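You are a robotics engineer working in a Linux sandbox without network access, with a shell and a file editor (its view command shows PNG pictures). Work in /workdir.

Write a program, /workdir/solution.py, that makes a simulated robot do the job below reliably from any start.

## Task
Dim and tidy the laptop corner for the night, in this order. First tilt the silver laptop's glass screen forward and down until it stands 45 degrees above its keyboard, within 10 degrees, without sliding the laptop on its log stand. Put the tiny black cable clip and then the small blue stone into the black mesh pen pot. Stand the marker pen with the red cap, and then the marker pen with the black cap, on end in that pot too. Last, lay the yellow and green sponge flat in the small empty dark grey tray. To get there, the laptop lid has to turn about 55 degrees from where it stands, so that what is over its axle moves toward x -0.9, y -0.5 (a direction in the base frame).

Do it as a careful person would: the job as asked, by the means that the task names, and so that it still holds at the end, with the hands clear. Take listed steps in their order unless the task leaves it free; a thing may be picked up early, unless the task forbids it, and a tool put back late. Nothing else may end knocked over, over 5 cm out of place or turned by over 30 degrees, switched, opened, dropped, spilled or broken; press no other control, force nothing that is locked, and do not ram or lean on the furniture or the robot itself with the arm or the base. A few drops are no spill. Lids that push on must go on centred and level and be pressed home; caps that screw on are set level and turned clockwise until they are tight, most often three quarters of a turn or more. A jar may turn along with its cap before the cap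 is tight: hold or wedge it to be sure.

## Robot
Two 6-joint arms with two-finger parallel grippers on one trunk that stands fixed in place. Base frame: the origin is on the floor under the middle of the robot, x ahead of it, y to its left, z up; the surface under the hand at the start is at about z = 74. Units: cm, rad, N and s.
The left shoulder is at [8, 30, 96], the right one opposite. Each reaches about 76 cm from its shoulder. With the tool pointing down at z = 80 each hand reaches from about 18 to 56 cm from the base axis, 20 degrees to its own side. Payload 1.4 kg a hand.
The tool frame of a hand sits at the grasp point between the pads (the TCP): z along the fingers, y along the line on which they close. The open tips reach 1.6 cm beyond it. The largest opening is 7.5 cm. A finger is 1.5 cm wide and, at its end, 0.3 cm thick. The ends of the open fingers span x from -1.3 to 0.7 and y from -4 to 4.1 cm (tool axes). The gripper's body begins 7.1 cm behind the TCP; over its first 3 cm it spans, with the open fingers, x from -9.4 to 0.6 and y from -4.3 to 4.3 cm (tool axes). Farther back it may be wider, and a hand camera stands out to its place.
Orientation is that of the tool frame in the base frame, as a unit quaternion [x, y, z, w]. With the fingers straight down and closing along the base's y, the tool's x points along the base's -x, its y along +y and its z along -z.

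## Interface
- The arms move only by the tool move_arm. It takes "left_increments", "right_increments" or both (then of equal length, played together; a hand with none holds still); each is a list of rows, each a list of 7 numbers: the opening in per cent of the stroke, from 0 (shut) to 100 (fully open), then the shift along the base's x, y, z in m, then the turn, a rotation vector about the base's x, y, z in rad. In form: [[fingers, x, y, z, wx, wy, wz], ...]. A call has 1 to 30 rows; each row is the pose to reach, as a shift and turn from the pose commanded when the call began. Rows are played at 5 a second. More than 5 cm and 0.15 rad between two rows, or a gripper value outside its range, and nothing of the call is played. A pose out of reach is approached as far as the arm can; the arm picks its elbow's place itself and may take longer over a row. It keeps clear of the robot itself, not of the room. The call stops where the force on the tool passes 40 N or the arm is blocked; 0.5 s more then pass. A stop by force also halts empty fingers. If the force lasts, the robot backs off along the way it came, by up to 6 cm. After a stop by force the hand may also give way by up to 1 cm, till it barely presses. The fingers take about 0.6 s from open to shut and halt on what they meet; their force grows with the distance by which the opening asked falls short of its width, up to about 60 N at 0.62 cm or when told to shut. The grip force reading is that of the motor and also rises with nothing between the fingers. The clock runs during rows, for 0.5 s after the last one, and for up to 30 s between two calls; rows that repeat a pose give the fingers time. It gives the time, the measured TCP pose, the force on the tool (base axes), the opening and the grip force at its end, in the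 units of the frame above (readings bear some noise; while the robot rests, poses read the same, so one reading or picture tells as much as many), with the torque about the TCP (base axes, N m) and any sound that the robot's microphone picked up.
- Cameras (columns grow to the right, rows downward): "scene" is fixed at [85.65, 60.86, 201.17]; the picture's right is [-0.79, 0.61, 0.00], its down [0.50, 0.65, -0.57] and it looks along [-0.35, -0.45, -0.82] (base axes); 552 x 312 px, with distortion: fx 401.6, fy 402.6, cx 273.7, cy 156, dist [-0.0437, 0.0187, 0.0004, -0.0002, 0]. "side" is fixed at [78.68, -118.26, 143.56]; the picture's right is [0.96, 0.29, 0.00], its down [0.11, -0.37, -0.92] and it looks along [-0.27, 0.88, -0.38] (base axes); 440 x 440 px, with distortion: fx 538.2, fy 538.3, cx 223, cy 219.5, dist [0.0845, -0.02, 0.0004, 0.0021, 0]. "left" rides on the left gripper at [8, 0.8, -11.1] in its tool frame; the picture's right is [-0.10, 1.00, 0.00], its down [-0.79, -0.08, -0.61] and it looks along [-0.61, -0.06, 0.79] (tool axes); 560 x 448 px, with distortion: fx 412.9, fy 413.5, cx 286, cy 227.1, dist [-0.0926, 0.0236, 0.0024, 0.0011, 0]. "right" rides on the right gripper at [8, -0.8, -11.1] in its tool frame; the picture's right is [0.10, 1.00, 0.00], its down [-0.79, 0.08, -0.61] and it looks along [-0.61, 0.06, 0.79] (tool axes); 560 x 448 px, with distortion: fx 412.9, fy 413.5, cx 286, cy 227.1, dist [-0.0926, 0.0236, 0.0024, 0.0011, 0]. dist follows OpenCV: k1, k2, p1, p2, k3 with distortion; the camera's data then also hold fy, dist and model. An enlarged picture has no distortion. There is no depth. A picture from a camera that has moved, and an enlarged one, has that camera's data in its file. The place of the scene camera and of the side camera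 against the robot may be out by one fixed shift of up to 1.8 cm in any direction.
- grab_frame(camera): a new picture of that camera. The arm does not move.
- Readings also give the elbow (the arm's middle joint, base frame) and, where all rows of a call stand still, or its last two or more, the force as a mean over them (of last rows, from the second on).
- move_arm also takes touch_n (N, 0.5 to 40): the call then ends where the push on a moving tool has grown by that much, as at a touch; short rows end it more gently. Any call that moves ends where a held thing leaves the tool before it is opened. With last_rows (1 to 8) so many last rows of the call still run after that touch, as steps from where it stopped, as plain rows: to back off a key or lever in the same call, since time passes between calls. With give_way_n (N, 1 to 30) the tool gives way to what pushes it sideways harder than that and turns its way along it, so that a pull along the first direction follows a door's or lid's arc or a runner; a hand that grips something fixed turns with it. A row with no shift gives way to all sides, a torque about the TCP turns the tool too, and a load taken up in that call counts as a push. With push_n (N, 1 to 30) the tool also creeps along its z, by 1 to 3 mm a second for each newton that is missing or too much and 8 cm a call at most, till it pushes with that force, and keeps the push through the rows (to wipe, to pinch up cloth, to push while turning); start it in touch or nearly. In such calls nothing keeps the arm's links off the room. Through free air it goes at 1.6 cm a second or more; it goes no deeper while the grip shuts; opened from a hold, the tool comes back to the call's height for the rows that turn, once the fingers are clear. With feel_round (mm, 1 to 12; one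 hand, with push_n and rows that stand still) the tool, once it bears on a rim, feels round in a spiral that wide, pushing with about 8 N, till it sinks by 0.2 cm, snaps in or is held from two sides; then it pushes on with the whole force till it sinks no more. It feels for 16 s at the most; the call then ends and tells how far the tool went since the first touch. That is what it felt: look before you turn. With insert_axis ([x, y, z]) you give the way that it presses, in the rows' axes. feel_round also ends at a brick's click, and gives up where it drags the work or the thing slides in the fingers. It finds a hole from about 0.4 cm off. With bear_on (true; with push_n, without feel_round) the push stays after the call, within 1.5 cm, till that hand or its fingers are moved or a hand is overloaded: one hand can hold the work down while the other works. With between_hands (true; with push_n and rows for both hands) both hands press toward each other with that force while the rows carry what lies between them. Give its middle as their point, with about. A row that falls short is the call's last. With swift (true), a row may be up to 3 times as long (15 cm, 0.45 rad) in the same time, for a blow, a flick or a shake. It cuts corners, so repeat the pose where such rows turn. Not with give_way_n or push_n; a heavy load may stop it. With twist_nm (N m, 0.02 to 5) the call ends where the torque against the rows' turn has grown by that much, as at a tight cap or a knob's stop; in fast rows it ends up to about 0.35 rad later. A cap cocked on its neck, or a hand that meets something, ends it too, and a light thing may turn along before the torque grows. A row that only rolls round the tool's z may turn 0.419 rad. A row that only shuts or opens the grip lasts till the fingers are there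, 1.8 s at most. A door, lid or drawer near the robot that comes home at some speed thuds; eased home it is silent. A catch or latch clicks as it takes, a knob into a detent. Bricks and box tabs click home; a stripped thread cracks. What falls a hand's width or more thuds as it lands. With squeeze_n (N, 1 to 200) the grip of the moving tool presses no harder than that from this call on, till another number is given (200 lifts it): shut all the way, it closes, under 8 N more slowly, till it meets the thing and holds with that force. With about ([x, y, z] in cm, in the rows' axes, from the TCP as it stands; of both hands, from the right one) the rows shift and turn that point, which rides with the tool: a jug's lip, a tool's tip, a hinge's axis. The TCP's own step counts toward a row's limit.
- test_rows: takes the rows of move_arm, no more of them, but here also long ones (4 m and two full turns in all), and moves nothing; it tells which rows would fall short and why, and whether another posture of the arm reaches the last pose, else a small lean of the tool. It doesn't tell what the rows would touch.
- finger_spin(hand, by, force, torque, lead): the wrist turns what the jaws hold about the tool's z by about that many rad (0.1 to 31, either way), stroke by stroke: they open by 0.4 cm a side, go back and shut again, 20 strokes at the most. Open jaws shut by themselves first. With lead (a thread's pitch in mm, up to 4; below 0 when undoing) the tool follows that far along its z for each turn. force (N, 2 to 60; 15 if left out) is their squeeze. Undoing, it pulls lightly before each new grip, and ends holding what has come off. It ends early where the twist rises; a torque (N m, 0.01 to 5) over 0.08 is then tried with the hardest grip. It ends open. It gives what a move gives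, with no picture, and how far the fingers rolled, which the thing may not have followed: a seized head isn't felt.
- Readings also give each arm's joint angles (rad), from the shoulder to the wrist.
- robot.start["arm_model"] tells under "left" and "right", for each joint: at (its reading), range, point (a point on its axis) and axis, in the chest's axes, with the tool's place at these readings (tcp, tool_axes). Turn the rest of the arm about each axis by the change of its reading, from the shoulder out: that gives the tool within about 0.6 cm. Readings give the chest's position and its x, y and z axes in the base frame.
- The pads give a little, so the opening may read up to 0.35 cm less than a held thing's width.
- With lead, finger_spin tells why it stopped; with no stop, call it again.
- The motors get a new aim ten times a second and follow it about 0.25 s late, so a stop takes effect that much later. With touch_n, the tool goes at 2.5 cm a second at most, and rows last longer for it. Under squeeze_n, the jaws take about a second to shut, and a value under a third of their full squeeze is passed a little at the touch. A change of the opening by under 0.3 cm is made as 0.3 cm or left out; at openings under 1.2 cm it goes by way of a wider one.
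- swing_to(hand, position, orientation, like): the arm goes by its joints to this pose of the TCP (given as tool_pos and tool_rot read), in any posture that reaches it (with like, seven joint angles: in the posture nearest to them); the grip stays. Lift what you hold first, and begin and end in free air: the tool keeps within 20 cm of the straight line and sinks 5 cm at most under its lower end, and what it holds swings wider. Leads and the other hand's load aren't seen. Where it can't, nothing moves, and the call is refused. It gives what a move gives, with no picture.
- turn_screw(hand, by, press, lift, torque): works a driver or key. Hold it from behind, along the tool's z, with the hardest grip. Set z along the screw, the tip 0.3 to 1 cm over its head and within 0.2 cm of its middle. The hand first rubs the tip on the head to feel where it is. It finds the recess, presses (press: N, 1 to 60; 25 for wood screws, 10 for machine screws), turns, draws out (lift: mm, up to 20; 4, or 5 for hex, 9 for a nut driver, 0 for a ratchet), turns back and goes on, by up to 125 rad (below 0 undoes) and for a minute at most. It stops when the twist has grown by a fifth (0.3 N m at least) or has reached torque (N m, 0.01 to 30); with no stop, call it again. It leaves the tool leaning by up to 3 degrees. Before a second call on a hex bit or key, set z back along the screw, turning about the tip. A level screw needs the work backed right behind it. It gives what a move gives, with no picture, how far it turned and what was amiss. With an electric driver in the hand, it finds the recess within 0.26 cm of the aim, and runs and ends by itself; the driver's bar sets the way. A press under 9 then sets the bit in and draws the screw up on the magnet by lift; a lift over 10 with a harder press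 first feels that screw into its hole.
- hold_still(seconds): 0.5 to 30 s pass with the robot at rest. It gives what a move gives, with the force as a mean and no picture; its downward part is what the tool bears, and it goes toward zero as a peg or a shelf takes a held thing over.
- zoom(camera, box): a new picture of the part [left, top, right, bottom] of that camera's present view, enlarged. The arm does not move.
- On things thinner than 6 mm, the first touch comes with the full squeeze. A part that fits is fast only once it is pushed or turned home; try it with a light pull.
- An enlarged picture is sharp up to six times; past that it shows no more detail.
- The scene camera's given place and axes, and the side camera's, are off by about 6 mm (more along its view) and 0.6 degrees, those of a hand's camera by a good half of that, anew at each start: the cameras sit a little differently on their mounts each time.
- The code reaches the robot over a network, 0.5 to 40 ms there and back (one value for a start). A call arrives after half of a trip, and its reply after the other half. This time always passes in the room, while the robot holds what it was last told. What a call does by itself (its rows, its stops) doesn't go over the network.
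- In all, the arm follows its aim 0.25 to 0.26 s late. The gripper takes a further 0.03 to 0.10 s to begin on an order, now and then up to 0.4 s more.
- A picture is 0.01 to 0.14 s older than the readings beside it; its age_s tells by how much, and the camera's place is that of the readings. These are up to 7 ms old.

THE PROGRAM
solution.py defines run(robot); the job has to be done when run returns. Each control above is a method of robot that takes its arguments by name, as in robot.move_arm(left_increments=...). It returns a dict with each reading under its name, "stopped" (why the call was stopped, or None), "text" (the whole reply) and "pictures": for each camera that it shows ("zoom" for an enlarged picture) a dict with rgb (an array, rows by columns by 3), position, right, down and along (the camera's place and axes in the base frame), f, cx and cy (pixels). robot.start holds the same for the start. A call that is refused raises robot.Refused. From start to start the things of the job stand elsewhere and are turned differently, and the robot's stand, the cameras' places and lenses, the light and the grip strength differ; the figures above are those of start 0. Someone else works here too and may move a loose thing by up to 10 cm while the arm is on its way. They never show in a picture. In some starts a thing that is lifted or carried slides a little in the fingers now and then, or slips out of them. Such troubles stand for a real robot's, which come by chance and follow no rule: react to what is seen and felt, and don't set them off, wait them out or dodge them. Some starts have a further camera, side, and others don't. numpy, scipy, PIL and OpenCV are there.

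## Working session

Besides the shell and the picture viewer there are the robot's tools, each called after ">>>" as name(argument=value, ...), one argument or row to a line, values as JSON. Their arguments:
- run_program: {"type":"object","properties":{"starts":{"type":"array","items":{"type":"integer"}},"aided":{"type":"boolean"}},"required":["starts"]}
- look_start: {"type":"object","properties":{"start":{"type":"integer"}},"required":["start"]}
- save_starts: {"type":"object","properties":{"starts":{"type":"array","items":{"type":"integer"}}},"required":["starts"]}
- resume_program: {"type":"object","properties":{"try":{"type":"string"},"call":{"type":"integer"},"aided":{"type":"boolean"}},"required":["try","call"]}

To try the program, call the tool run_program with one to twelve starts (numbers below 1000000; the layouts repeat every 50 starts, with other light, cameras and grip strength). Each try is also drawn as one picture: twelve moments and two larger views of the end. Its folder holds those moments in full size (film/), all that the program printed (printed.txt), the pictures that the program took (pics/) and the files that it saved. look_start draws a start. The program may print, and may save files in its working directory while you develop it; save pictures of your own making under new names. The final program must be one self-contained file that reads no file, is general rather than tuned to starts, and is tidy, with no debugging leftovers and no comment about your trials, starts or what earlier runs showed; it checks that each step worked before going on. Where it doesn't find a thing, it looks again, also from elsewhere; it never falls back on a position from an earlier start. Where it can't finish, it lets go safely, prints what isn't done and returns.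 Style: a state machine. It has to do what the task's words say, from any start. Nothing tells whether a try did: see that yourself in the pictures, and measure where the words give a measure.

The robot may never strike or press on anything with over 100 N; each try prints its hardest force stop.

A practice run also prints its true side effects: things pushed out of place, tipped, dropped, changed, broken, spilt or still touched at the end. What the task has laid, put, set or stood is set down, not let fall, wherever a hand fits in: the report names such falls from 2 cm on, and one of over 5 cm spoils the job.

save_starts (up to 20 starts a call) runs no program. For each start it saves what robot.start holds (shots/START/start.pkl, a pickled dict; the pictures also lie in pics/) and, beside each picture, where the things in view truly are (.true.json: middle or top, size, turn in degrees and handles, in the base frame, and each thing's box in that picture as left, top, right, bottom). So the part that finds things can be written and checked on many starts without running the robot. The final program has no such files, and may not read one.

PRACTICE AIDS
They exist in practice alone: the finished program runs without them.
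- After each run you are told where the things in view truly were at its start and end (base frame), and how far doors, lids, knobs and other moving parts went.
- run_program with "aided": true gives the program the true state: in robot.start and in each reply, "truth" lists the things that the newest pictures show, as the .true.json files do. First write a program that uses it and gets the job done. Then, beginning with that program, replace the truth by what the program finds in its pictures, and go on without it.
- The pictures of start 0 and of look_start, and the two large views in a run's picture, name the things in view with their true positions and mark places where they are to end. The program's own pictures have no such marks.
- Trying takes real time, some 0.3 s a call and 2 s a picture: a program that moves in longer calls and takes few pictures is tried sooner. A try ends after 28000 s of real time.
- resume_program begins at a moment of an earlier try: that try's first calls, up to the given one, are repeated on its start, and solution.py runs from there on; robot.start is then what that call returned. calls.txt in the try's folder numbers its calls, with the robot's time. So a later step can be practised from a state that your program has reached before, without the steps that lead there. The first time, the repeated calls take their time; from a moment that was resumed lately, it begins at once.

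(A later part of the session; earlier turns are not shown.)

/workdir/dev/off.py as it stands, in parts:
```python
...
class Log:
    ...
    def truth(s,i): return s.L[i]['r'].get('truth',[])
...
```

```bash
cd /workdir && cat dev/wrap.py dev/x2.py dev/x1.py dev/t34.py dev/t11.py dev/calls.py dev/ed.py dev/tr.py; cat dev/off.py | head -80
```

```text
import sys,time,traceback,pickle,os,json,zlib; sys.path[:0]=['/workdir','/workdir/dev']
import numpy as np, main
from main import *
from rec import Rec
import snap
np.set_printoptions(precision=2,suppress=True,linewidth=170)
RESUME=None
STOP=None
EXP=None
def run(robot):
    R=Rec(robot); t0=time.process_time(); first=None
    if RESUME:
        first,data=pickle.load(open(f'/workdir/runs/{RESUME[0]}/snaps.pkl','rb'))[RESUME[1]][0]
        job=Job.__new__(Job); R.log[0]['origin']=RESUME
        job.__dict__.update(Job(Rec(type('R',(),dict(Refused=robot.Refused,start=pickle.load(open(f'/workdir/runs/{RESUME[0]}/start.pkl','rb')))))).__dict__)
        job.__dict__.update(snap.loads(zlib.decompress(data),R)); job.survey=lambda:State[(RESUME[2] or first).upper()]
        R.log[0]['r']={**{k:v for k,v in pickle.load(open(f'/workdir/runs/{RESUME[0]}/start.pkl','rb')).items() if k=='pictures'},**R.log[0]['r']}
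        pickle.dump(pickle.load(open(f'/workdir/runs/{RESUME[0]}/start.pkl','rb')),open('start.pkl','wb'))
    else: job=Job(R); pickle.dump(robot.start,open('start.pkl','wb'))
    snaps={}; base=RESUME[1] if RESUME else 0
    def traced(name):
        f=getattr(job,name)
        def g():
            if name==STOP: job.todo=[]; return State.DONE
            print(f'[{base+len(R.log)-1} t{job.right.time:.0f}] {name}',end=' ' if QUIET else '\n')
            snaps.setdefault(base+len(R.log)-1,[]).append((name,zlib.compress(snap.dumps(job),1)))
            R.log[-1].setdefault('states',[]).append(name); return f()
        setattr(job,name,g)
    QUIET=True
    for s in State:
        if s is not State.DONE: traced(s.name.lower())
    look=job.look
    def look2(arm):
        v=look(arm); h=job.hold
        R.log[-1]['ctx']=dict(side=arm.side,errors=arm.errors.copy(),mount=arm.mount,leeway=arm.mount_leeway,hold=h and (h.kind.name,h.pose,h.foot,h.width),tool=job.right.tool(),rwidth=job.right.width,watching=job.watching,things={k.name:t.state.copy() for k,t in job.scene.things.items()})
        return v
    job.look=look2
    if EXP: exec(open("/workdir/dev/"+EXP).read(),dict(globals(),job=job))
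    try: job.run()
    except Exception: print(traceback.format_exc())
    finally: print('cpu',round(time.process_time()-t0),'calls',len(R.log)); R.save(); pickle.dump(snaps,open('snaps.pkl','wb'))
# sponge release trials in the tray, with the truth
import main
def truth(n): return [t for o in job.robot.log[::-1] for t in o['r'].get('truth',[]) if t['name']==n and 'centre' in t][0]
job.tilt_lid=lambda:(job.go(job.left,REST['left']),job.todo.__setitem__(slice(None),[SPONGE]),State.APPROACH)[-1]
def lay():
    a=job.right; plan=plan_placing(job.scene,a,job.hold); job.go(a,shift(z=HOVER)@plan.pose,TRAY)
    y=plan.pose[:3,1]*[1,1,0]; y/=np.linalg.norm(y); rel=lambda:(np.array(truth('sponge')['centre'])-truth('parts tray')['centre']).round(1)
    print('lean',round(np.arcsin(plan.pose[2,1]),2),'y',y)
    for n,(off,up) in enumerate([(0,0),(0,0),(.3,0),(-.3,0),(.6,0),(-.6,0),(0,.6),(.6,.6),(-.6,.6),(0,-.5),(.6,-.5),(-.6,-.5),(0,0),(.9,0),(-.9,0),(0,0)]):
        P=shift(z=up)@plan.pose
        if n:
            a.descend(down_to(P,1.7),within=.3); a.grip(0,squeeze_n=2); a.grip(0); w=a.width; a.slide(shift(z=3)@P,pace=1.5)
        else: w=a.width
        a.descend(down_to(P,1.7),within=.3); a.grip(STROKE); r0=rel(); t0=a.tool()[:3,3]; job.look(a)
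        if off: a.slide(shift(*off*y)@a.tool())
        a.slide(shift(z=2.8)@a.tool(),pace=1.5); r1=rel(); job.look(a)
        print('\nT',n,off,up,'w',w,r0,r1,'hand',(a.tool()[:3,3]-t0).round(1),end=' ')
        if r1[2]>1.6:
            a.slide(placed(P,t0+off*y),pace=1.5); print('down',rel(),end=' ')
            for s in (1,-1):
                a.slide(placed(P,t0+s*.5*y)); a.slide(shift(z=2.8)@a.tool(),pace=1.5); print('side',s,rel(),end=' ')
                if rel()[2]<1.6: break
                a.slide(placed(P,t0+s*.5*y),pace=1.5)
            if rel()[2]>1.6: break
    job.todo=[]; return State.DONE
job.lay=lay
# sponge cycles with several squeezes
import main
def truth(n): return [t for o in job.robot.log[::-1] for t in o['r'].get('truth',[]) if t['name']==n and 'centre' in t][0]
job.tilt_lid=lambda:(job.go(job.left,REST['left']),job.todo.__setitem__(slice(None),[SPONGE]),State.APPROACH)[-1]
seq=[2,3,1.2,2,3,1.2,2,3,1.2,2,3,1.2,2,2]; ct=job.check_tray; main.SQUEEZE[SPONGE]=seq.pop(0)
def check():
    w=job.plan and job.robot.log[-3]['r'].get('right_width'); r=ct(); s=truth('sponge'); t=truth('parts tray')
    print('RESULT sq',main.SQUEEZE[SPONGE],'w',w,np.array(s['centre'])-t['centre'],s.get('top_z'))
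    if not seq or s['centre'][2]>80: job.todo=[]; return State.DONE
    main.SQUEEZE[SPONGE]=seq.pop(0); job.todo=[SPONGE]; job.setbacks=job.states=0
    if r is State.FINISH: job.scene.things[SPONGE]=job.seen
    return State.APPROACH
job.check_tray=check
from off import *
G=Log(sys.argv[1])
for i in range(int(sys.argv[2]),int(sys.argv[3])+1):
    r=G.L[i]['r']; t=[t for t in G.truth(i) if t['name']=='sponge']
    if t and G.L[i]['name']=='move_arm': print(i,r['right_tool_pos'],r['right_width'],r['right_finger_force'],t[0]['centre'],t[0]['top_z'])
from off import *
G=Log(sys.argv[1]); ids=[int(a) for a in sys.argv[2:]]
if not ids: print([(i,G.state(i)) for i in G.frames()])
else: sheet([raw(G.view(i),str(i),1.1,.6) for i in ids],n=3,f=.9)
from off import *
L=pickle.load(open(f'/workdir/runs/{sys.argv[1]}/log.pkl','rb')); a,b=int(sys.argv[2]),int(sys.argv[3])
for i,o in enumerate(L):
    if not a<=i<=b: continue
    r=o['r']
    if o['name']=='move_arm':
        s='left' if 'left_increments' in o['args'] else 'right'; rows=np.array(o['args'][s+'_increments'])
        print(i,s[0],len(rows),'g%.0f'%rows[-1,0],rows[-1,1:4]*100,{k:v for k,v in o['args'].items() if 'incr' not in k} or '','->',np.array(r[s+'_tool_pos']),'w',r[s+'_width'],'F',np.array(r[s+'_ft_force']),(r['stopped'] or '')[:90],o.get('states',''))
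    else: print(i,o['name'],o.get('states',''))
G,A,V,S,P,J=('/workdir/src/'+n for n in('p1_geometry.py','p2_arm.py','p3_vision.py','p4_scene.py','p5_plans.py','p6_job.py'))
def sub(f,a,b,n=1):
    s=open(f).read(); assert s.count(a)>=1,(f,a); open(f,'w').write(s.replace(a,b,n))
def between(f,a,b,new):
    s=open(f).read(); i=s.index(a); j=s.index(b,i+1); open(f,'w').write(s[:i]+new+s[j:])
from off import *
G=Log(sys.argv[1]); last={}
for i,o in enumerate(G.L):
    seen={}
    for t in o['r'].get('truth',[]):
        if t['name'] in('cable clip','blue stone','marker pen','sponge','parts tray','pen pot') and 'centre' in t: seen.setdefault(t['name'],[]).append(np.array(t['centre']))
    for n,cs in seen.items():
        for c in cs:
            if not any(np.linalg.norm(c-p)<.25 for p in last.get(n,[])): print(i,G.state(i) if i>1 else '',n,c)
        last[n]=cs+[p for p in last.get(n,[])][:2-len(cs)] if n=='marker pen' else cs
import sys,pickle,time,json; sys.path[:0]=['/workdir','/workdir/dev']
from main import *
import main
from e2 import things
np.set_printoptions(precision=2,suppress=True,linewidth=170)
class R: pass
NAMES={CLIP:'cable clip',STONE:'blue stone',RED_MARKER:'marker pen',BLACK_MARKER:'marker pen',SPONGE:'sponge',TRAY:'parts tray',POT:'pen pot'}
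def true_things(truth):
    T=things(truth); o={}
    for K in DESK_KINDS:
        tt=[t for t in T if t[0]==NAMES[K]]
        if tt: t=tt[-1] if K is BLACK_MARKER else tt[0]; o[K]=Thing(K,(*t[1],DESK,t[2],0))
    for t in truth:
        if t['name']=='laptop lid': o[LID]=Thing(LID,(*t['pivot'],np.radians(210),np.radians(t['now'])))
    return o
def load(d):
    L=pickle.load(open(f'/workdir/runs/{d}/log.pkl','rb')); rb=R(); rb.start=L[0]['r']; return L,{s:Arm(rb,s) for s in('right','left')}
def views(L,arms):
    for o in L[1:]:
        if o['name']=='move_arm':
            for a in arms.values(): a.read(o['r'])
        if o['name']=='grab_frame' and o['args']['camera'] in arms:
            s=o['args']['camera']; yield View(arms[s],o['r']['pictures'][s])
def draw(v,ths,label=''):
    im=np.clip(v.rgb[:,:,::-1]*1.3,0,255).astype(np.uint8); im[v.hidden>0]//=2
    for t in ths:
        for p in [x.points for x in t.kind.parts]: cv2.polylines(im,[(hull(v.project(apply(t.pose,p)))*16).astype(np.int32)],True,(0,255,255),1,cv2.LINE_AA,4)
    cv2.putText(im,label,(5,440),0,.8,(0,255,255)); return im
def sheet(ims,n=4,f=.75,name='a'):
    ims=[cv2.resize(i,None,fx=f,fy=f,interpolation=cv2.INTER_AREA) for i in ims]; ims+=[ims[0]*0]*(-len(ims)%n)
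    cv2.imwrite(f'/workdir/view/{name}.png',np.vstack([np.hstack(ims[i:i+n]) for i in range(0,len(ims),n)]))
def crop(v,t,half,size=280,reach=4,gain=1.6):
    u=v.project(t.state[:3]+[0,0,t.kind.size[2]/2]); h=half*413/np.linalg.norm(t.state[:3]-v.camera[:3,3]); k=size/2/h
    M=np.array([[k,0,size/2-k*u[0]],[0,k,size/2-k*u[1]]]); im=np.clip(v.rgb[:,:,::-1]*gain,0,255).astype(np.uint8); im[v.hidden>0]//=2
    im=cv2.warpAffine(im,M,(size,size),flags=cv2.INTER_CUBIC); f=lambda p:p@M[:,:2].T+M[:,2]
    for p in [x.points for x in t.kind.parts]: cv2.polylines(im,[(hull(f(v.project(apply(t.pose,p))))*16).astype(np.int32)],True,(0,255,255),1,cv2.LINE_AA,4)
    for p in f(v.outline(t,reach).pixels): cv2.circle(im,tuple(p.round().astype(int).tolist()),2,(0,0,255),-1)
    c=v.colours(t,t.kind.parts[0]); cv2.putText(im,f'{match(t,[v]):.2f} c{c.mean() if len(c) else 0:.2f}',(3,14),0,.5,(255,0,255)); return im
def calibrated(d,n=8):
    """views calibrated on the true things"""
    L,arms=load(d); T=true_things(L[0]['r']['truth']); S=Scene(list(arms.values())); g=views(L,arms); V=[next(g) for _ in range(n)]
    S.survey(V)
    for t in T.values(): t.leeway=np.array([.05,.05,.03,.01,1e-3])
    for it in range(3):
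        for v in V:
            v.outlines={}; v.reset()
            for K in DESK_KINDS:
                s=refine(T[K].copy(),[v],(10,6,4),NEARBY)
                if match(s,[v])>.45: v.outlines[T[K]]=v.outline(s,3)
        S.adjust()
    return S,T,V

def shot_truth(st):
    import glob
    best=[]
    for f in sorted(glob.glob(f'/workdir/shots/{st}/pics/*.true.json')):
        for t in json.load(open(f))['things']:
            key=(t['name'],str(t.get('centre',t.get('top'))))
            if key not in [k for k,_ in best]: best.append((key,t))
    sc=json.load(open(f'/workdir/shots/{st}/pics/000_scene.true.json'))['things']
    keys=[(t['name'],str(t.get('centre',t.get('top')))) for t in sc]
    return sc+[t for k,t in best if k not in keys]
KINDS={k.name:k for k in (*DESK_KINDS,LID)}
class Log:
    def __init__(s,d):
        s.L=pickle.load(open(f'/workdir/runs/{d}/log.pkl','rb')); s.rb=R(); s.rb.start=s.L[0]['r']
        if 'origin' in s.L[0]: s.rb.start=pickle.load(open(f'/workdir/runs/{d}/start.pkl','rb')); s.base=s.L[0]['origin'][1]
    def frames(s): return [i for i,o in enumerate(s.L) if 'ctx' in o]
    def state(s,i): return [n for o in s.L[:i] for n in o.get('states',[])][-1] if i else ''
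    def hold(s,i):
        h=s.L[i]['ctx']['hold']; return h and Hold(KINDS[h[0]],*h[1:])
    def things(s,i): return {KINDS[k]:Thing(KINDS[k],v) for k,v in s.L[i]['ctx']['things'].items()}
    def truth(s,i): return s.L[i]['r'].get('truth',[])
    def view(s,i,load=True):
        c=s.L[i]['ctx']; a=Arm(s.rb,c['side']); a.mount,a.mount_leeway=c['mount'],c['leeway']; a.calibrate(c['errors'])
        a.read([o for o in s.L[:i] if 'right_width' in o['r']][-1]['r']); h=s.hold(i)
        return View(a,s.L[i]['r']['pictures'][c['side']],h.parts() if h and load and c['side']=='right' else ())
def raw(v,label='',gain=1.3,gamma=1):
    im=np.clip(255*(v.rgb[:,:,::-1]/255)**gamma*gain,0,255).astype(np.uint8); cv2.putText(im,label,(5,440),0,.8,(0,255,255)); return im
```

```bash
cd /workdir/dev && tail -c 1500 ../runs/021_start62/printed.txt; python3 t11.py 021_start62; python3 t34.py 021_start62 40 140 | tail -45
```

```text
[0 t0] survey [17 t28] find_lid [28 t64] approach [32 t98] grasp [37 t109] aim lean 0.1 y [ 1. -0.  0.]

T 0 0 0 w 6.16 [-0.3  0.1  1.2] [-0.3  0.2  1.2] hand [-0.   0.   2.9] 
T 1 0 0 w 6.19 [-0.3  0.3  1.2] [0.2 0.3 1.8] hand [-0.3  0.   2.2] down [0.5 0.2 1.2] side 1 [0.8 0.2 1.8] side -1 [0.9 0.4 3.5] cpu 36 calls 65
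[(3, 'survey'), (5, 'survey'), (7, 'survey'), (9, 'survey'), (11, 'survey'), (13, 'survey'), (15, 'survey'), (17, 'survey'), (20, 'find_lid'), (22, 'find_lid'), (24, 'find_lid'), (27, 'find_lid'), (30, 'approach'), (32, 'approach'), (39, 'aim'), (44, 'aim'), (46, 'aim'), (55, 'aim'), (57, 'aim')]
40 [59.84, -26.51, 84.17] 6.16 1.9 [59.6, -26.2, 82.6] 84.4
41 [59.65, -26.74, 79.2] 6.16 1.3 [59.3, -26.4, 77.6] 79.5
42 [59.57, -26.41, 77.74] 6.16 1.3 [59.3, -26.3, 76.2] 78.0
43 [59.74, -26.37, 77.71] 7.47 0.1 [59.4, -26.3, 76.0] 77.6
45 [59.66, -26.36, 80.53] 7.47 0.1 [59.4, -26.2, 76.0] 77.6
47 [59.53, -26.85, 79.49] 7.47 0.1 [59.4, -26.2, 76.0] 77.6
48 [59.75, -26.72, 77.94] 7.47 0.1 [59.4, -26.2, 76.0] 77.6
49 [59.71, -26.79, 77.71] 6.19 1.6 [59.4, -26.2, 76.0] 77.6
50 [59.71, -26.79, 77.71] 6.19 1.0 [59.4, -26.2, 76.0] 77.6
51 [59.54, -26.56, 80.64] 5.59 2.8 [59.2, -26.0, 78.6] 80.3
52 [59.69, -26.79, 79.97] 5.59 2.5 [59.5, -26.0, 78.1] 79.7
53 [59.6, -26.48, 77.78] 5.59 3.2 [59.4, -26.0, 76.0] 77.6
54 [59.64, -26.48, 77.7] 7.49 0.1 [59.4, -26.0, 76.0] 77.6
56 [59.38, -26.48, 79.95] 7.49 0.0 [59.9, -26.0, 76.6] 78.7
58 [59.93, -26.61, 78.41] 7.49 0.4 [60.2, -26.1, 76.0] 77.6
59 [59.97, -26.56, 77.7] 7.49 0.1 [60.1, -26.1, 76.0] 77.6
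60 [59.89, -26.56, 80.13] 7.49 0.1 [60.4, -26.1, 76.6] 78.8
61 [60.17, -26.38, 78.1] 7.49 0.0 [60.3, -26.2, 76.0] 77.6
62 [58.97, -26.58, 77.2] 7.49 0.1 [59.0, -26.1, 76.0] 77.6
63 [59.06, -26.54, 80.13] 7.49 0.1 [59.3, -25.9, 78.3] 80.8
64 [59.25, -26.45, 78.1] 7.49 0.1 [59.5, -26.0, 76.8] 78.7Traceback (most recent call last):
  File "/workdir/dev/t34.py", line 4, in <module>
    r=G.L[i]['r']; t=[t for t in G.truth(i) if t['name']=='sponge']
      ~~~^^^
IndexError: list index out of range
```

```bash
cd /workdir/dev && python3 t11.py 021_start62 39 44 46 55 57; python3 calls.py 021_start62 40 64; ls ../runs/021_start62 ../runs/021_start62/film; python3 - <<'E'
from off import *
G=Log('021_start62')
print([t for t in G.truth(56) if t['name'] in('sponge','parts tray')])
E
```

```text
40 r 11 g0 [12.84 -3.41 -8.32]  -> [ 59.84 -26.51  84.17] w 6.16 F [-7.2  1.   0.8]  
41 r 8 g0 [-0.3  -0.33 -5.07] {'touch_n': 18.0} -> [ 59.65 -26.74  79.2 ] w 6.16 F [0.2 0.1 0.6]  
42 r 6 g0 [ 0.03  0.61 -1.35] {'touch_n': 18.0} -> [ 59.57 -26.41  77.74] w 6.16 F [-4.8 -0.6  2.2]  
43 r 4 g100 [0. 0. 0.]  -> [ 59.74 -26.37  77.71] w 7.47 F [ 3.7 -0.3  2.2]  
44 grab_frame 
45 r 6 g100 [ 0.4  -0.    4.23]  -> [ 59.66 -26.36  80.53] w 7.47 F [-2.3 -0.8 -1.9]  
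46 grab_frame 
47 r 5 g100 [-0.54 -0.81 -2.56] {'touch_n': 18.0} -> [ 59.53 -26.85  79.49] w 7.47 F [1.3 0.6 1.9]  
48 r 6 g100 [ 0.06  0.54 -1.69] {'touch_n': 18.0} -> [ 59.75 -26.72  77.94] w 7.47 F [-1.   0.1  1. ]  
49 r 4 g0 [0. 0. 0.] {'squeeze_n': 2} -> [ 59.71 -26.79  77.71] w 6.19 F [1.9 0.7 2. ]  
50 r 4 g0 [0. 0. 0.]  -> [ 59.71 -26.79  77.71] w 6.19 F [1.3 0.  1.8]  
51 r 8 g0 [ 0.4  -0.01  4.56]  -> [ 59.54 -26.56  80.64] w 5.59 F [ 7.9  0.2 -3. ]  
52 r 5 g0 [-0.39 -0.35 -2.56] {'touch_n': 18.0} -> [ 59.69 -26.79  79.97] w 5.59 F [-3.5 -0.1 -0.3]  
53 r 6 g0 [-0.13  0.69 -2.17] {'touch_n': 18.0} -> [ 59.6  -26.48  77.78] w 5.59 F [-6.3 -0.3  1.9]  
54 r 4 g100 [0. 0. 0.]  -> [ 59.64 -26.48  77.7 ] w 7.49 F [-6.2  0.6  0.9]  
55 grab_frame 
56 r 6 g100 [ 0.41 -0.01  4.23]  -> [ 59.38 -26.48  79.95] w 7.49 F [ 0.3  0.3 -2.5]  
57 grab_frame 
58 r 6 g100 [-0.21 -0.18 -3.63]  -> [ 59.93 -26.61  78.41] w 7.49 F [ 1.3 -1.4  0.9]  
59 r 5 g100 [ 0.29 -0.01 -0.34]  -> [ 59.97 -26.56  77.7 ] w 7.49 F [-13.4  -0.1   1.5]  
60 r 6 g100 [ 0.31 -0.    3.89]  -> [ 59.89 -26.56  80.13] w 7.49 F [ 4.2 -0.6 -2. ]  
61 r 6 g100 [-0.22  0.15 -3.85]  -> [ 60.17 -26.38  78.1 ] w 7.49 F [0.6 0.6 1.7]  
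62 r 5 g100 [-0.66 -0.36  0.71]  -> [ 58.97 -26.58  77.2 ] w 7.49 F [ 2.7  1.3 -1.4]  
63 r 6 g100 [ 0.12 -0.    3.14]  -> [ 59.06 -26.54  80.13] w 7.49 F [-0.5  0.1 -2.2]  
64 r 6 g100 [-0.43  0.29 -3.91]  -> [ 59.25 -26.45  78.1 ] w 7.49 F [0.6 0.2 1.5]  
../runs/021_start62:
calls.txt
film
film.png
log.pkl
pics
printed.txt
snaps.pkl
solution.py
start.pkl

../runs/021_start62/film:
00_0s.png
01_12s.png
02_19s.png
03_57s.png
04_69s.png
05_78s.png
06_95s.png
07_102s.png
08_115s.png
09_129s.png
10_137s.png
11_152s.png
[{'name': 'sponge', 'centre': [59.9, -26.0, 76.6], 'corners': [[63.1, -30.5, 75.9], [63.1, -21.6, 75.7], [56.7, -21.5, 77.2], [56.7, -30.5, 77.4]], 'top_z': 78.7}, {'name': 'parts tray', 'top': [59.7, -26.3, 74.3], 'size': [12.0, 7.6], 'yaw': 89.0}, {'name': 'parts tray', 'centre': [59.7, -26.3, 74.8], 'size': [13.0, 8.5, 1.6], 'yaw': 89.0, 'tilt': 0, 'foot_top_z': [74.0, 75.6]}]
```

View /workdir/view/a.png

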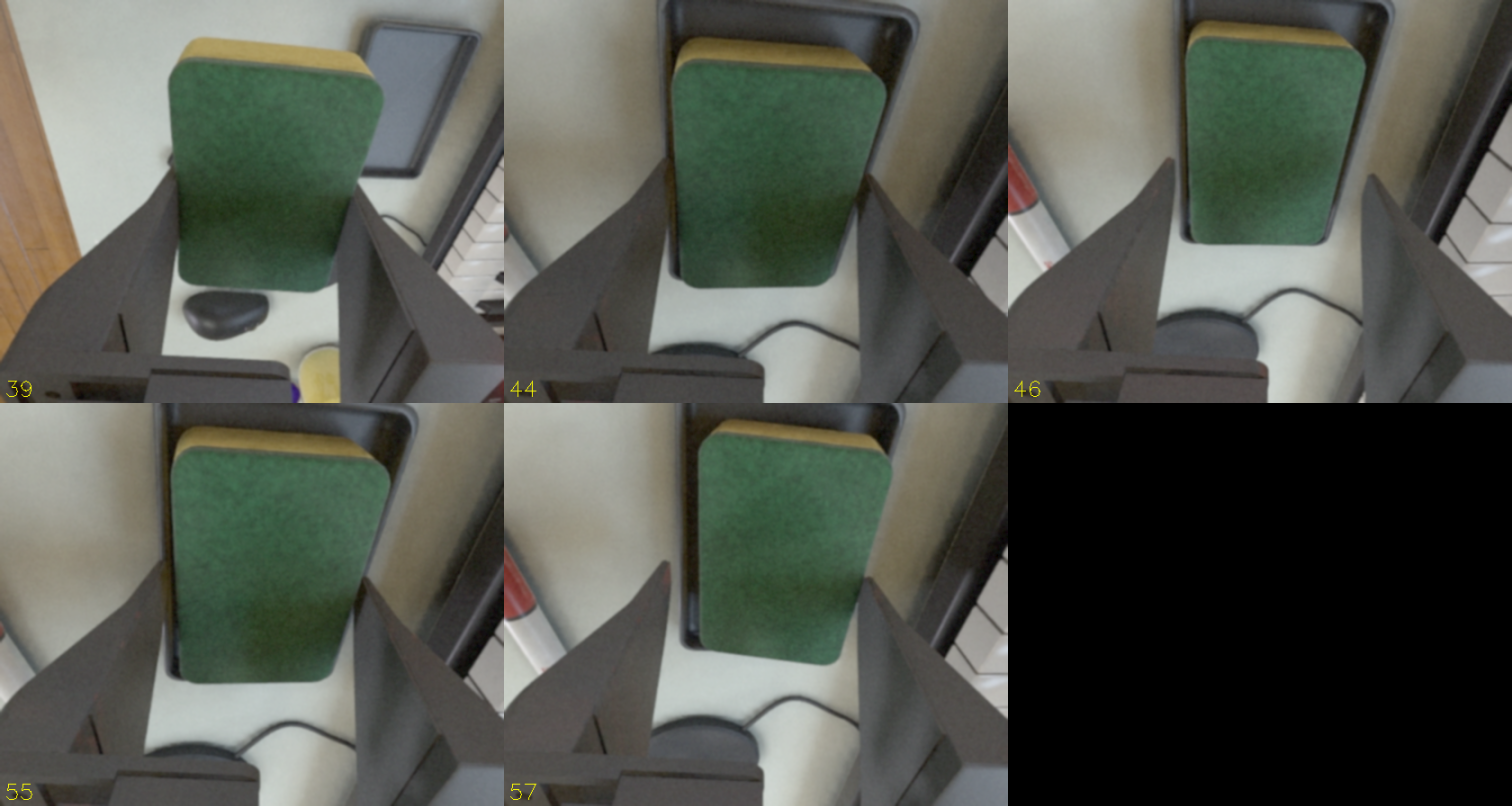

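```bash
cd /workdir/dev && python3 - <<'E'
from off import *
G=Log('021_start62')
for i in list(range(41,65)):
    t=[t for t in G.truth(i) if t['name'] in('sponge',)]
    tr=[t for t in G.truth(i) if t['name']=='parts tray' and 'centre' in t]
    r=G.L[i]['r']
    print(i,G.L[i]['name'][:4],r.get('right_tool_pos'),r.get('right_width'),t and t[0]['corners'],tr and (tr[0]['centre'],tr[0]['tilt']))
print(G.L[56]['r']['text'])
E
sed -n 1,200p ../runs/021_start62/calls.txt | tail -12
```

```text
41 move [59.65, -26.74, 79.2] 6.16 [[62.4, -30.9, 76.6], [62.5, -21.9, 76.6], [56.2, -21.9, 78.6], [56.2, -30.9, 78.6]] ([59.8, -26.4, 74.8], 0)
42 move [59.57, -26.41, 77.74] 6.16 [[62.4, -30.7, 75.2], [62.4, -21.8, 75.2], [56.2, -21.8, 77.2], [56.2, -30.7, 77.2]] ([59.8, -26.4, 74.8], 0)
43 move [59.74, -26.37, 77.71] 7.47 [[62.4, -30.7, 74.7], [62.4, -21.8, 74.7], [56.4, -21.8, 77.3], [56.4, -30.7, 77.3]] ([59.7, -26.4, 74.8], 0)
44 grab None None [[62.4, -30.7, 74.7], [62.4, -21.8, 74.7], [56.4, -21.8, 77.3], [56.4, -30.7, 77.3]] ([59.7, -26.4, 74.8], 0)
45 move [59.66, -26.36, 80.53] 7.47 [[62.3, -30.7, 74.7], [62.4, -21.8, 77.3], [56.4, -21.8, 74.7], [56.4, -30.7, 74.7]] ([59.7, -26.4, 74.8], 0)
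46 grab None None [[62.3, -30.7, 74.7], [62.4, -21.8, 77.3], [56.4, -21.8, 74.7], [56.4, -30.7, 74.7]] ([59.7, -26.4, 74.8], 0)
47 move [59.53, -26.85, 79.49] 7.47 [[62.3, -30.7, 74.7], [62.4, -21.8, 77.3], [56.4, -21.8, 74.7], [56.4, -30.7, 74.7]] ([59.7, -26.4, 74.8], 0)
48 move [59.75, -26.72, 77.94] 7.47 [[62.3, -30.7, 74.7], [62.4, -21.8, 77.3], [56.4, -21.8, 74.7], [56.4, -30.7, 74.7]] ([59.7, -26.4, 74.8], 0)
49 move [59.71, -26.79, 77.71] 6.19 [[62.5, -30.7, 74.7], [62.4, -21.7, 74.7], [56.4, -21.8, 77.3], [56.5, -30.7, 77.3]] ([59.7, -26.4, 74.8], 0)
50 move [59.71, -26.79, 77.71] 6.19 [[62.5, -30.7, 74.7], [62.4, -21.7, 74.7], [56.4, -21.8, 77.3], [56.5, -30.7, 77.3]] ([59.7, -26.4, 74.8], 0)
51 move [59.54, -26.56, 80.64] 5.59 [[62.3, -30.4, 77.3], [62.3, -21.6, 77.3], [56.2, -21.5, 77.3], [56.2, -30.4, 77.3]] ([59.7, -26.4, 74.8], 0)
52 move [59.69, -26.79, 79.97] 5.59 [[62.5, -30.5, 76.8], [62.6, -21.6, 76.8], [56.5, -21.5, 79.4], [56.4, -30.4, 76.8]] ([59.7, -26.4, 74.8], 0)
53 move [59.6, -26.48, 77.78] 5.59 [[62.5, -30.5, 74.8], [62.5, -21.5, 74.7], [56.4, -21.5, 77.3], [56.4, -30.4, 74.7]] ([59.7, -26.4, 74.8], 0)
54 move [59.64, -26.48, 77.7] 7.49 [[62.4, -30.5, 74.7], [62.4, -21.5, 76.1], [56.4, -21.5, 74.7], [56.4, -30.5, 74.7]] ([59.7, -26.3, 74.8], 0)
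55 grab None None [[62.4, -30.5, 74.7], [62.4, -21.5, 76.1], [56.4, -21.5, 74.7], [56.4, -30.5, 74.7]] ([59.7, -26.3, 74.8], 0)
56 move [59.38, -26.48, 79.95] 7.49 [[63.1, -30.5, 75.9], [63.1, -21.6, 75.7], [56.7, -21.5, 77.2], [56.7, -30.5, 77.4]] ([59.7, -26.3, 74.8], 0)
57 grab None None [[63.1, -30.5, 75.9], [63.1, -21.6, 75.7], [56.7, -21.5, 77.2], [56.7, -30.5, 77.4]] ([59.7, -26.3, 74.8], 0)
58 move [59.93, -26.61, 78.41] 7.49 [[63.1, -30.6, 77.3], [63.3, -21.7, 77.3], [57.3, -21.5, 74.7], [57.1, -30.5, 74.7]] ([59.7, -26.3, 74.8], 0)
59 move [59.97, -26.56, 77.7] 7.49 [[63.0, -30.6, 76.1], [63.2, -21.7, 77.3], [57.2, -21.5, 76.1], [57.0, -30.5, 74.7]] ([59.6, -26.3, 74.8], 0)
60 move [59.89, -26.56, 80.13] 7.49 [[63.6, -30.7, 76.1], [63.7, -21.7, 75.8], [57.3, -21.6, 77.1], [57.2, -30.6, 77.4]] ([59.6, -26.3, 74.8], 0)
61 move [60.17, -26.38, 78.1] 7.49 [[63.2, -30.7, 76.1], [63.4, -21.8, 77.3], [57.4, -21.6, 76.1], [57.2, -30.6, 74.7]] ([59.6, -26.3, 74.8], 0)
62 move [58.97, -26.58, 77.2] 7.49 [[62.0, -30.6, 76.1], [62.0, -21.7, 77.3], [56.0, -21.6, 74.7], [56.0, -30.6, 74.7]] ([58.5, -26.3, 74.8], 0)
63 move [59.06, -26.54, 80.13] 7.49 [[62.1, -30.6, 79.3], [62.4, -21.3, 78.1], [56.5, -21.2, 77.3], [56.1, -30.4, 78.6]] ([58.4, -26.3, 74.8], 0)
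64 move [59.25, -26.45, 78.1] 7.49 [[62.8, -21.7, 76.0], [56.5, -21.4, 77.7], [56.1, -30.4, 77.5], [62.4, -30.7, 75.9]] ([58.4, -26.3, 74.8], 0)
time: 140.3
left_tool_pos: [24.57, 46.86, 97.88]
left_tool_rot: [-0.327, 0.944, 0.008, 0.051]
left_ft_force: [0.0, -0.2, 0.5]
left_mean force: [-0.15, -0.29, 0.15]
left_ft_torque: [0.03, -0.03, 0.02]
left_width: 0.0
left_finger_force: 44.3
left_joint angles: [-0.742, -0.007, 0.0, 1.824, 1.223, 1.545, -0.073]
left_elbow: [7.3, 31.2, 122.41]
right_tool_pos: [59.38, -26.48, 79.95]
right_tool_rot: [0.728, 0.683, 0.04, 0.044]
right_ft_force: [0.3, 0.3, -2.5]
right_mean force: [-0.21, -0.15, -2.48]
right_ft_torque: [-0.02, -0.04, -0.03]
right_width: 7.49
right_finger_force: 0.0
right_joint angles: [-0.014, 1.093, 0.0, 0.892, 1.04, 1.58, 1.621]
right_elbow: [31.42, -30.3, 108.21]
right joints allow a turn about the tool's z of: [0.349, -0.524]
chest position: [0.01, -0.0, 95.98]
chest axes: [[1.0, 0.0, 0.0], [0.0, 1.0, 0.0], [0.0, 0.0, 1.0]]
53 136.9 s move_arm
54 138.5 s move_arm
55 138.5 s grab_frame
56 140.3 s move_arm
57 140.3 s grab_frame
58 142.2 s move_arm
59 143.7 s move_arm
60 145.4 s move_arm
61 147.1 s move_arm
62 148.7 s move_arm
63 150.4 s move_arm
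64 152.1 s move_arm
```

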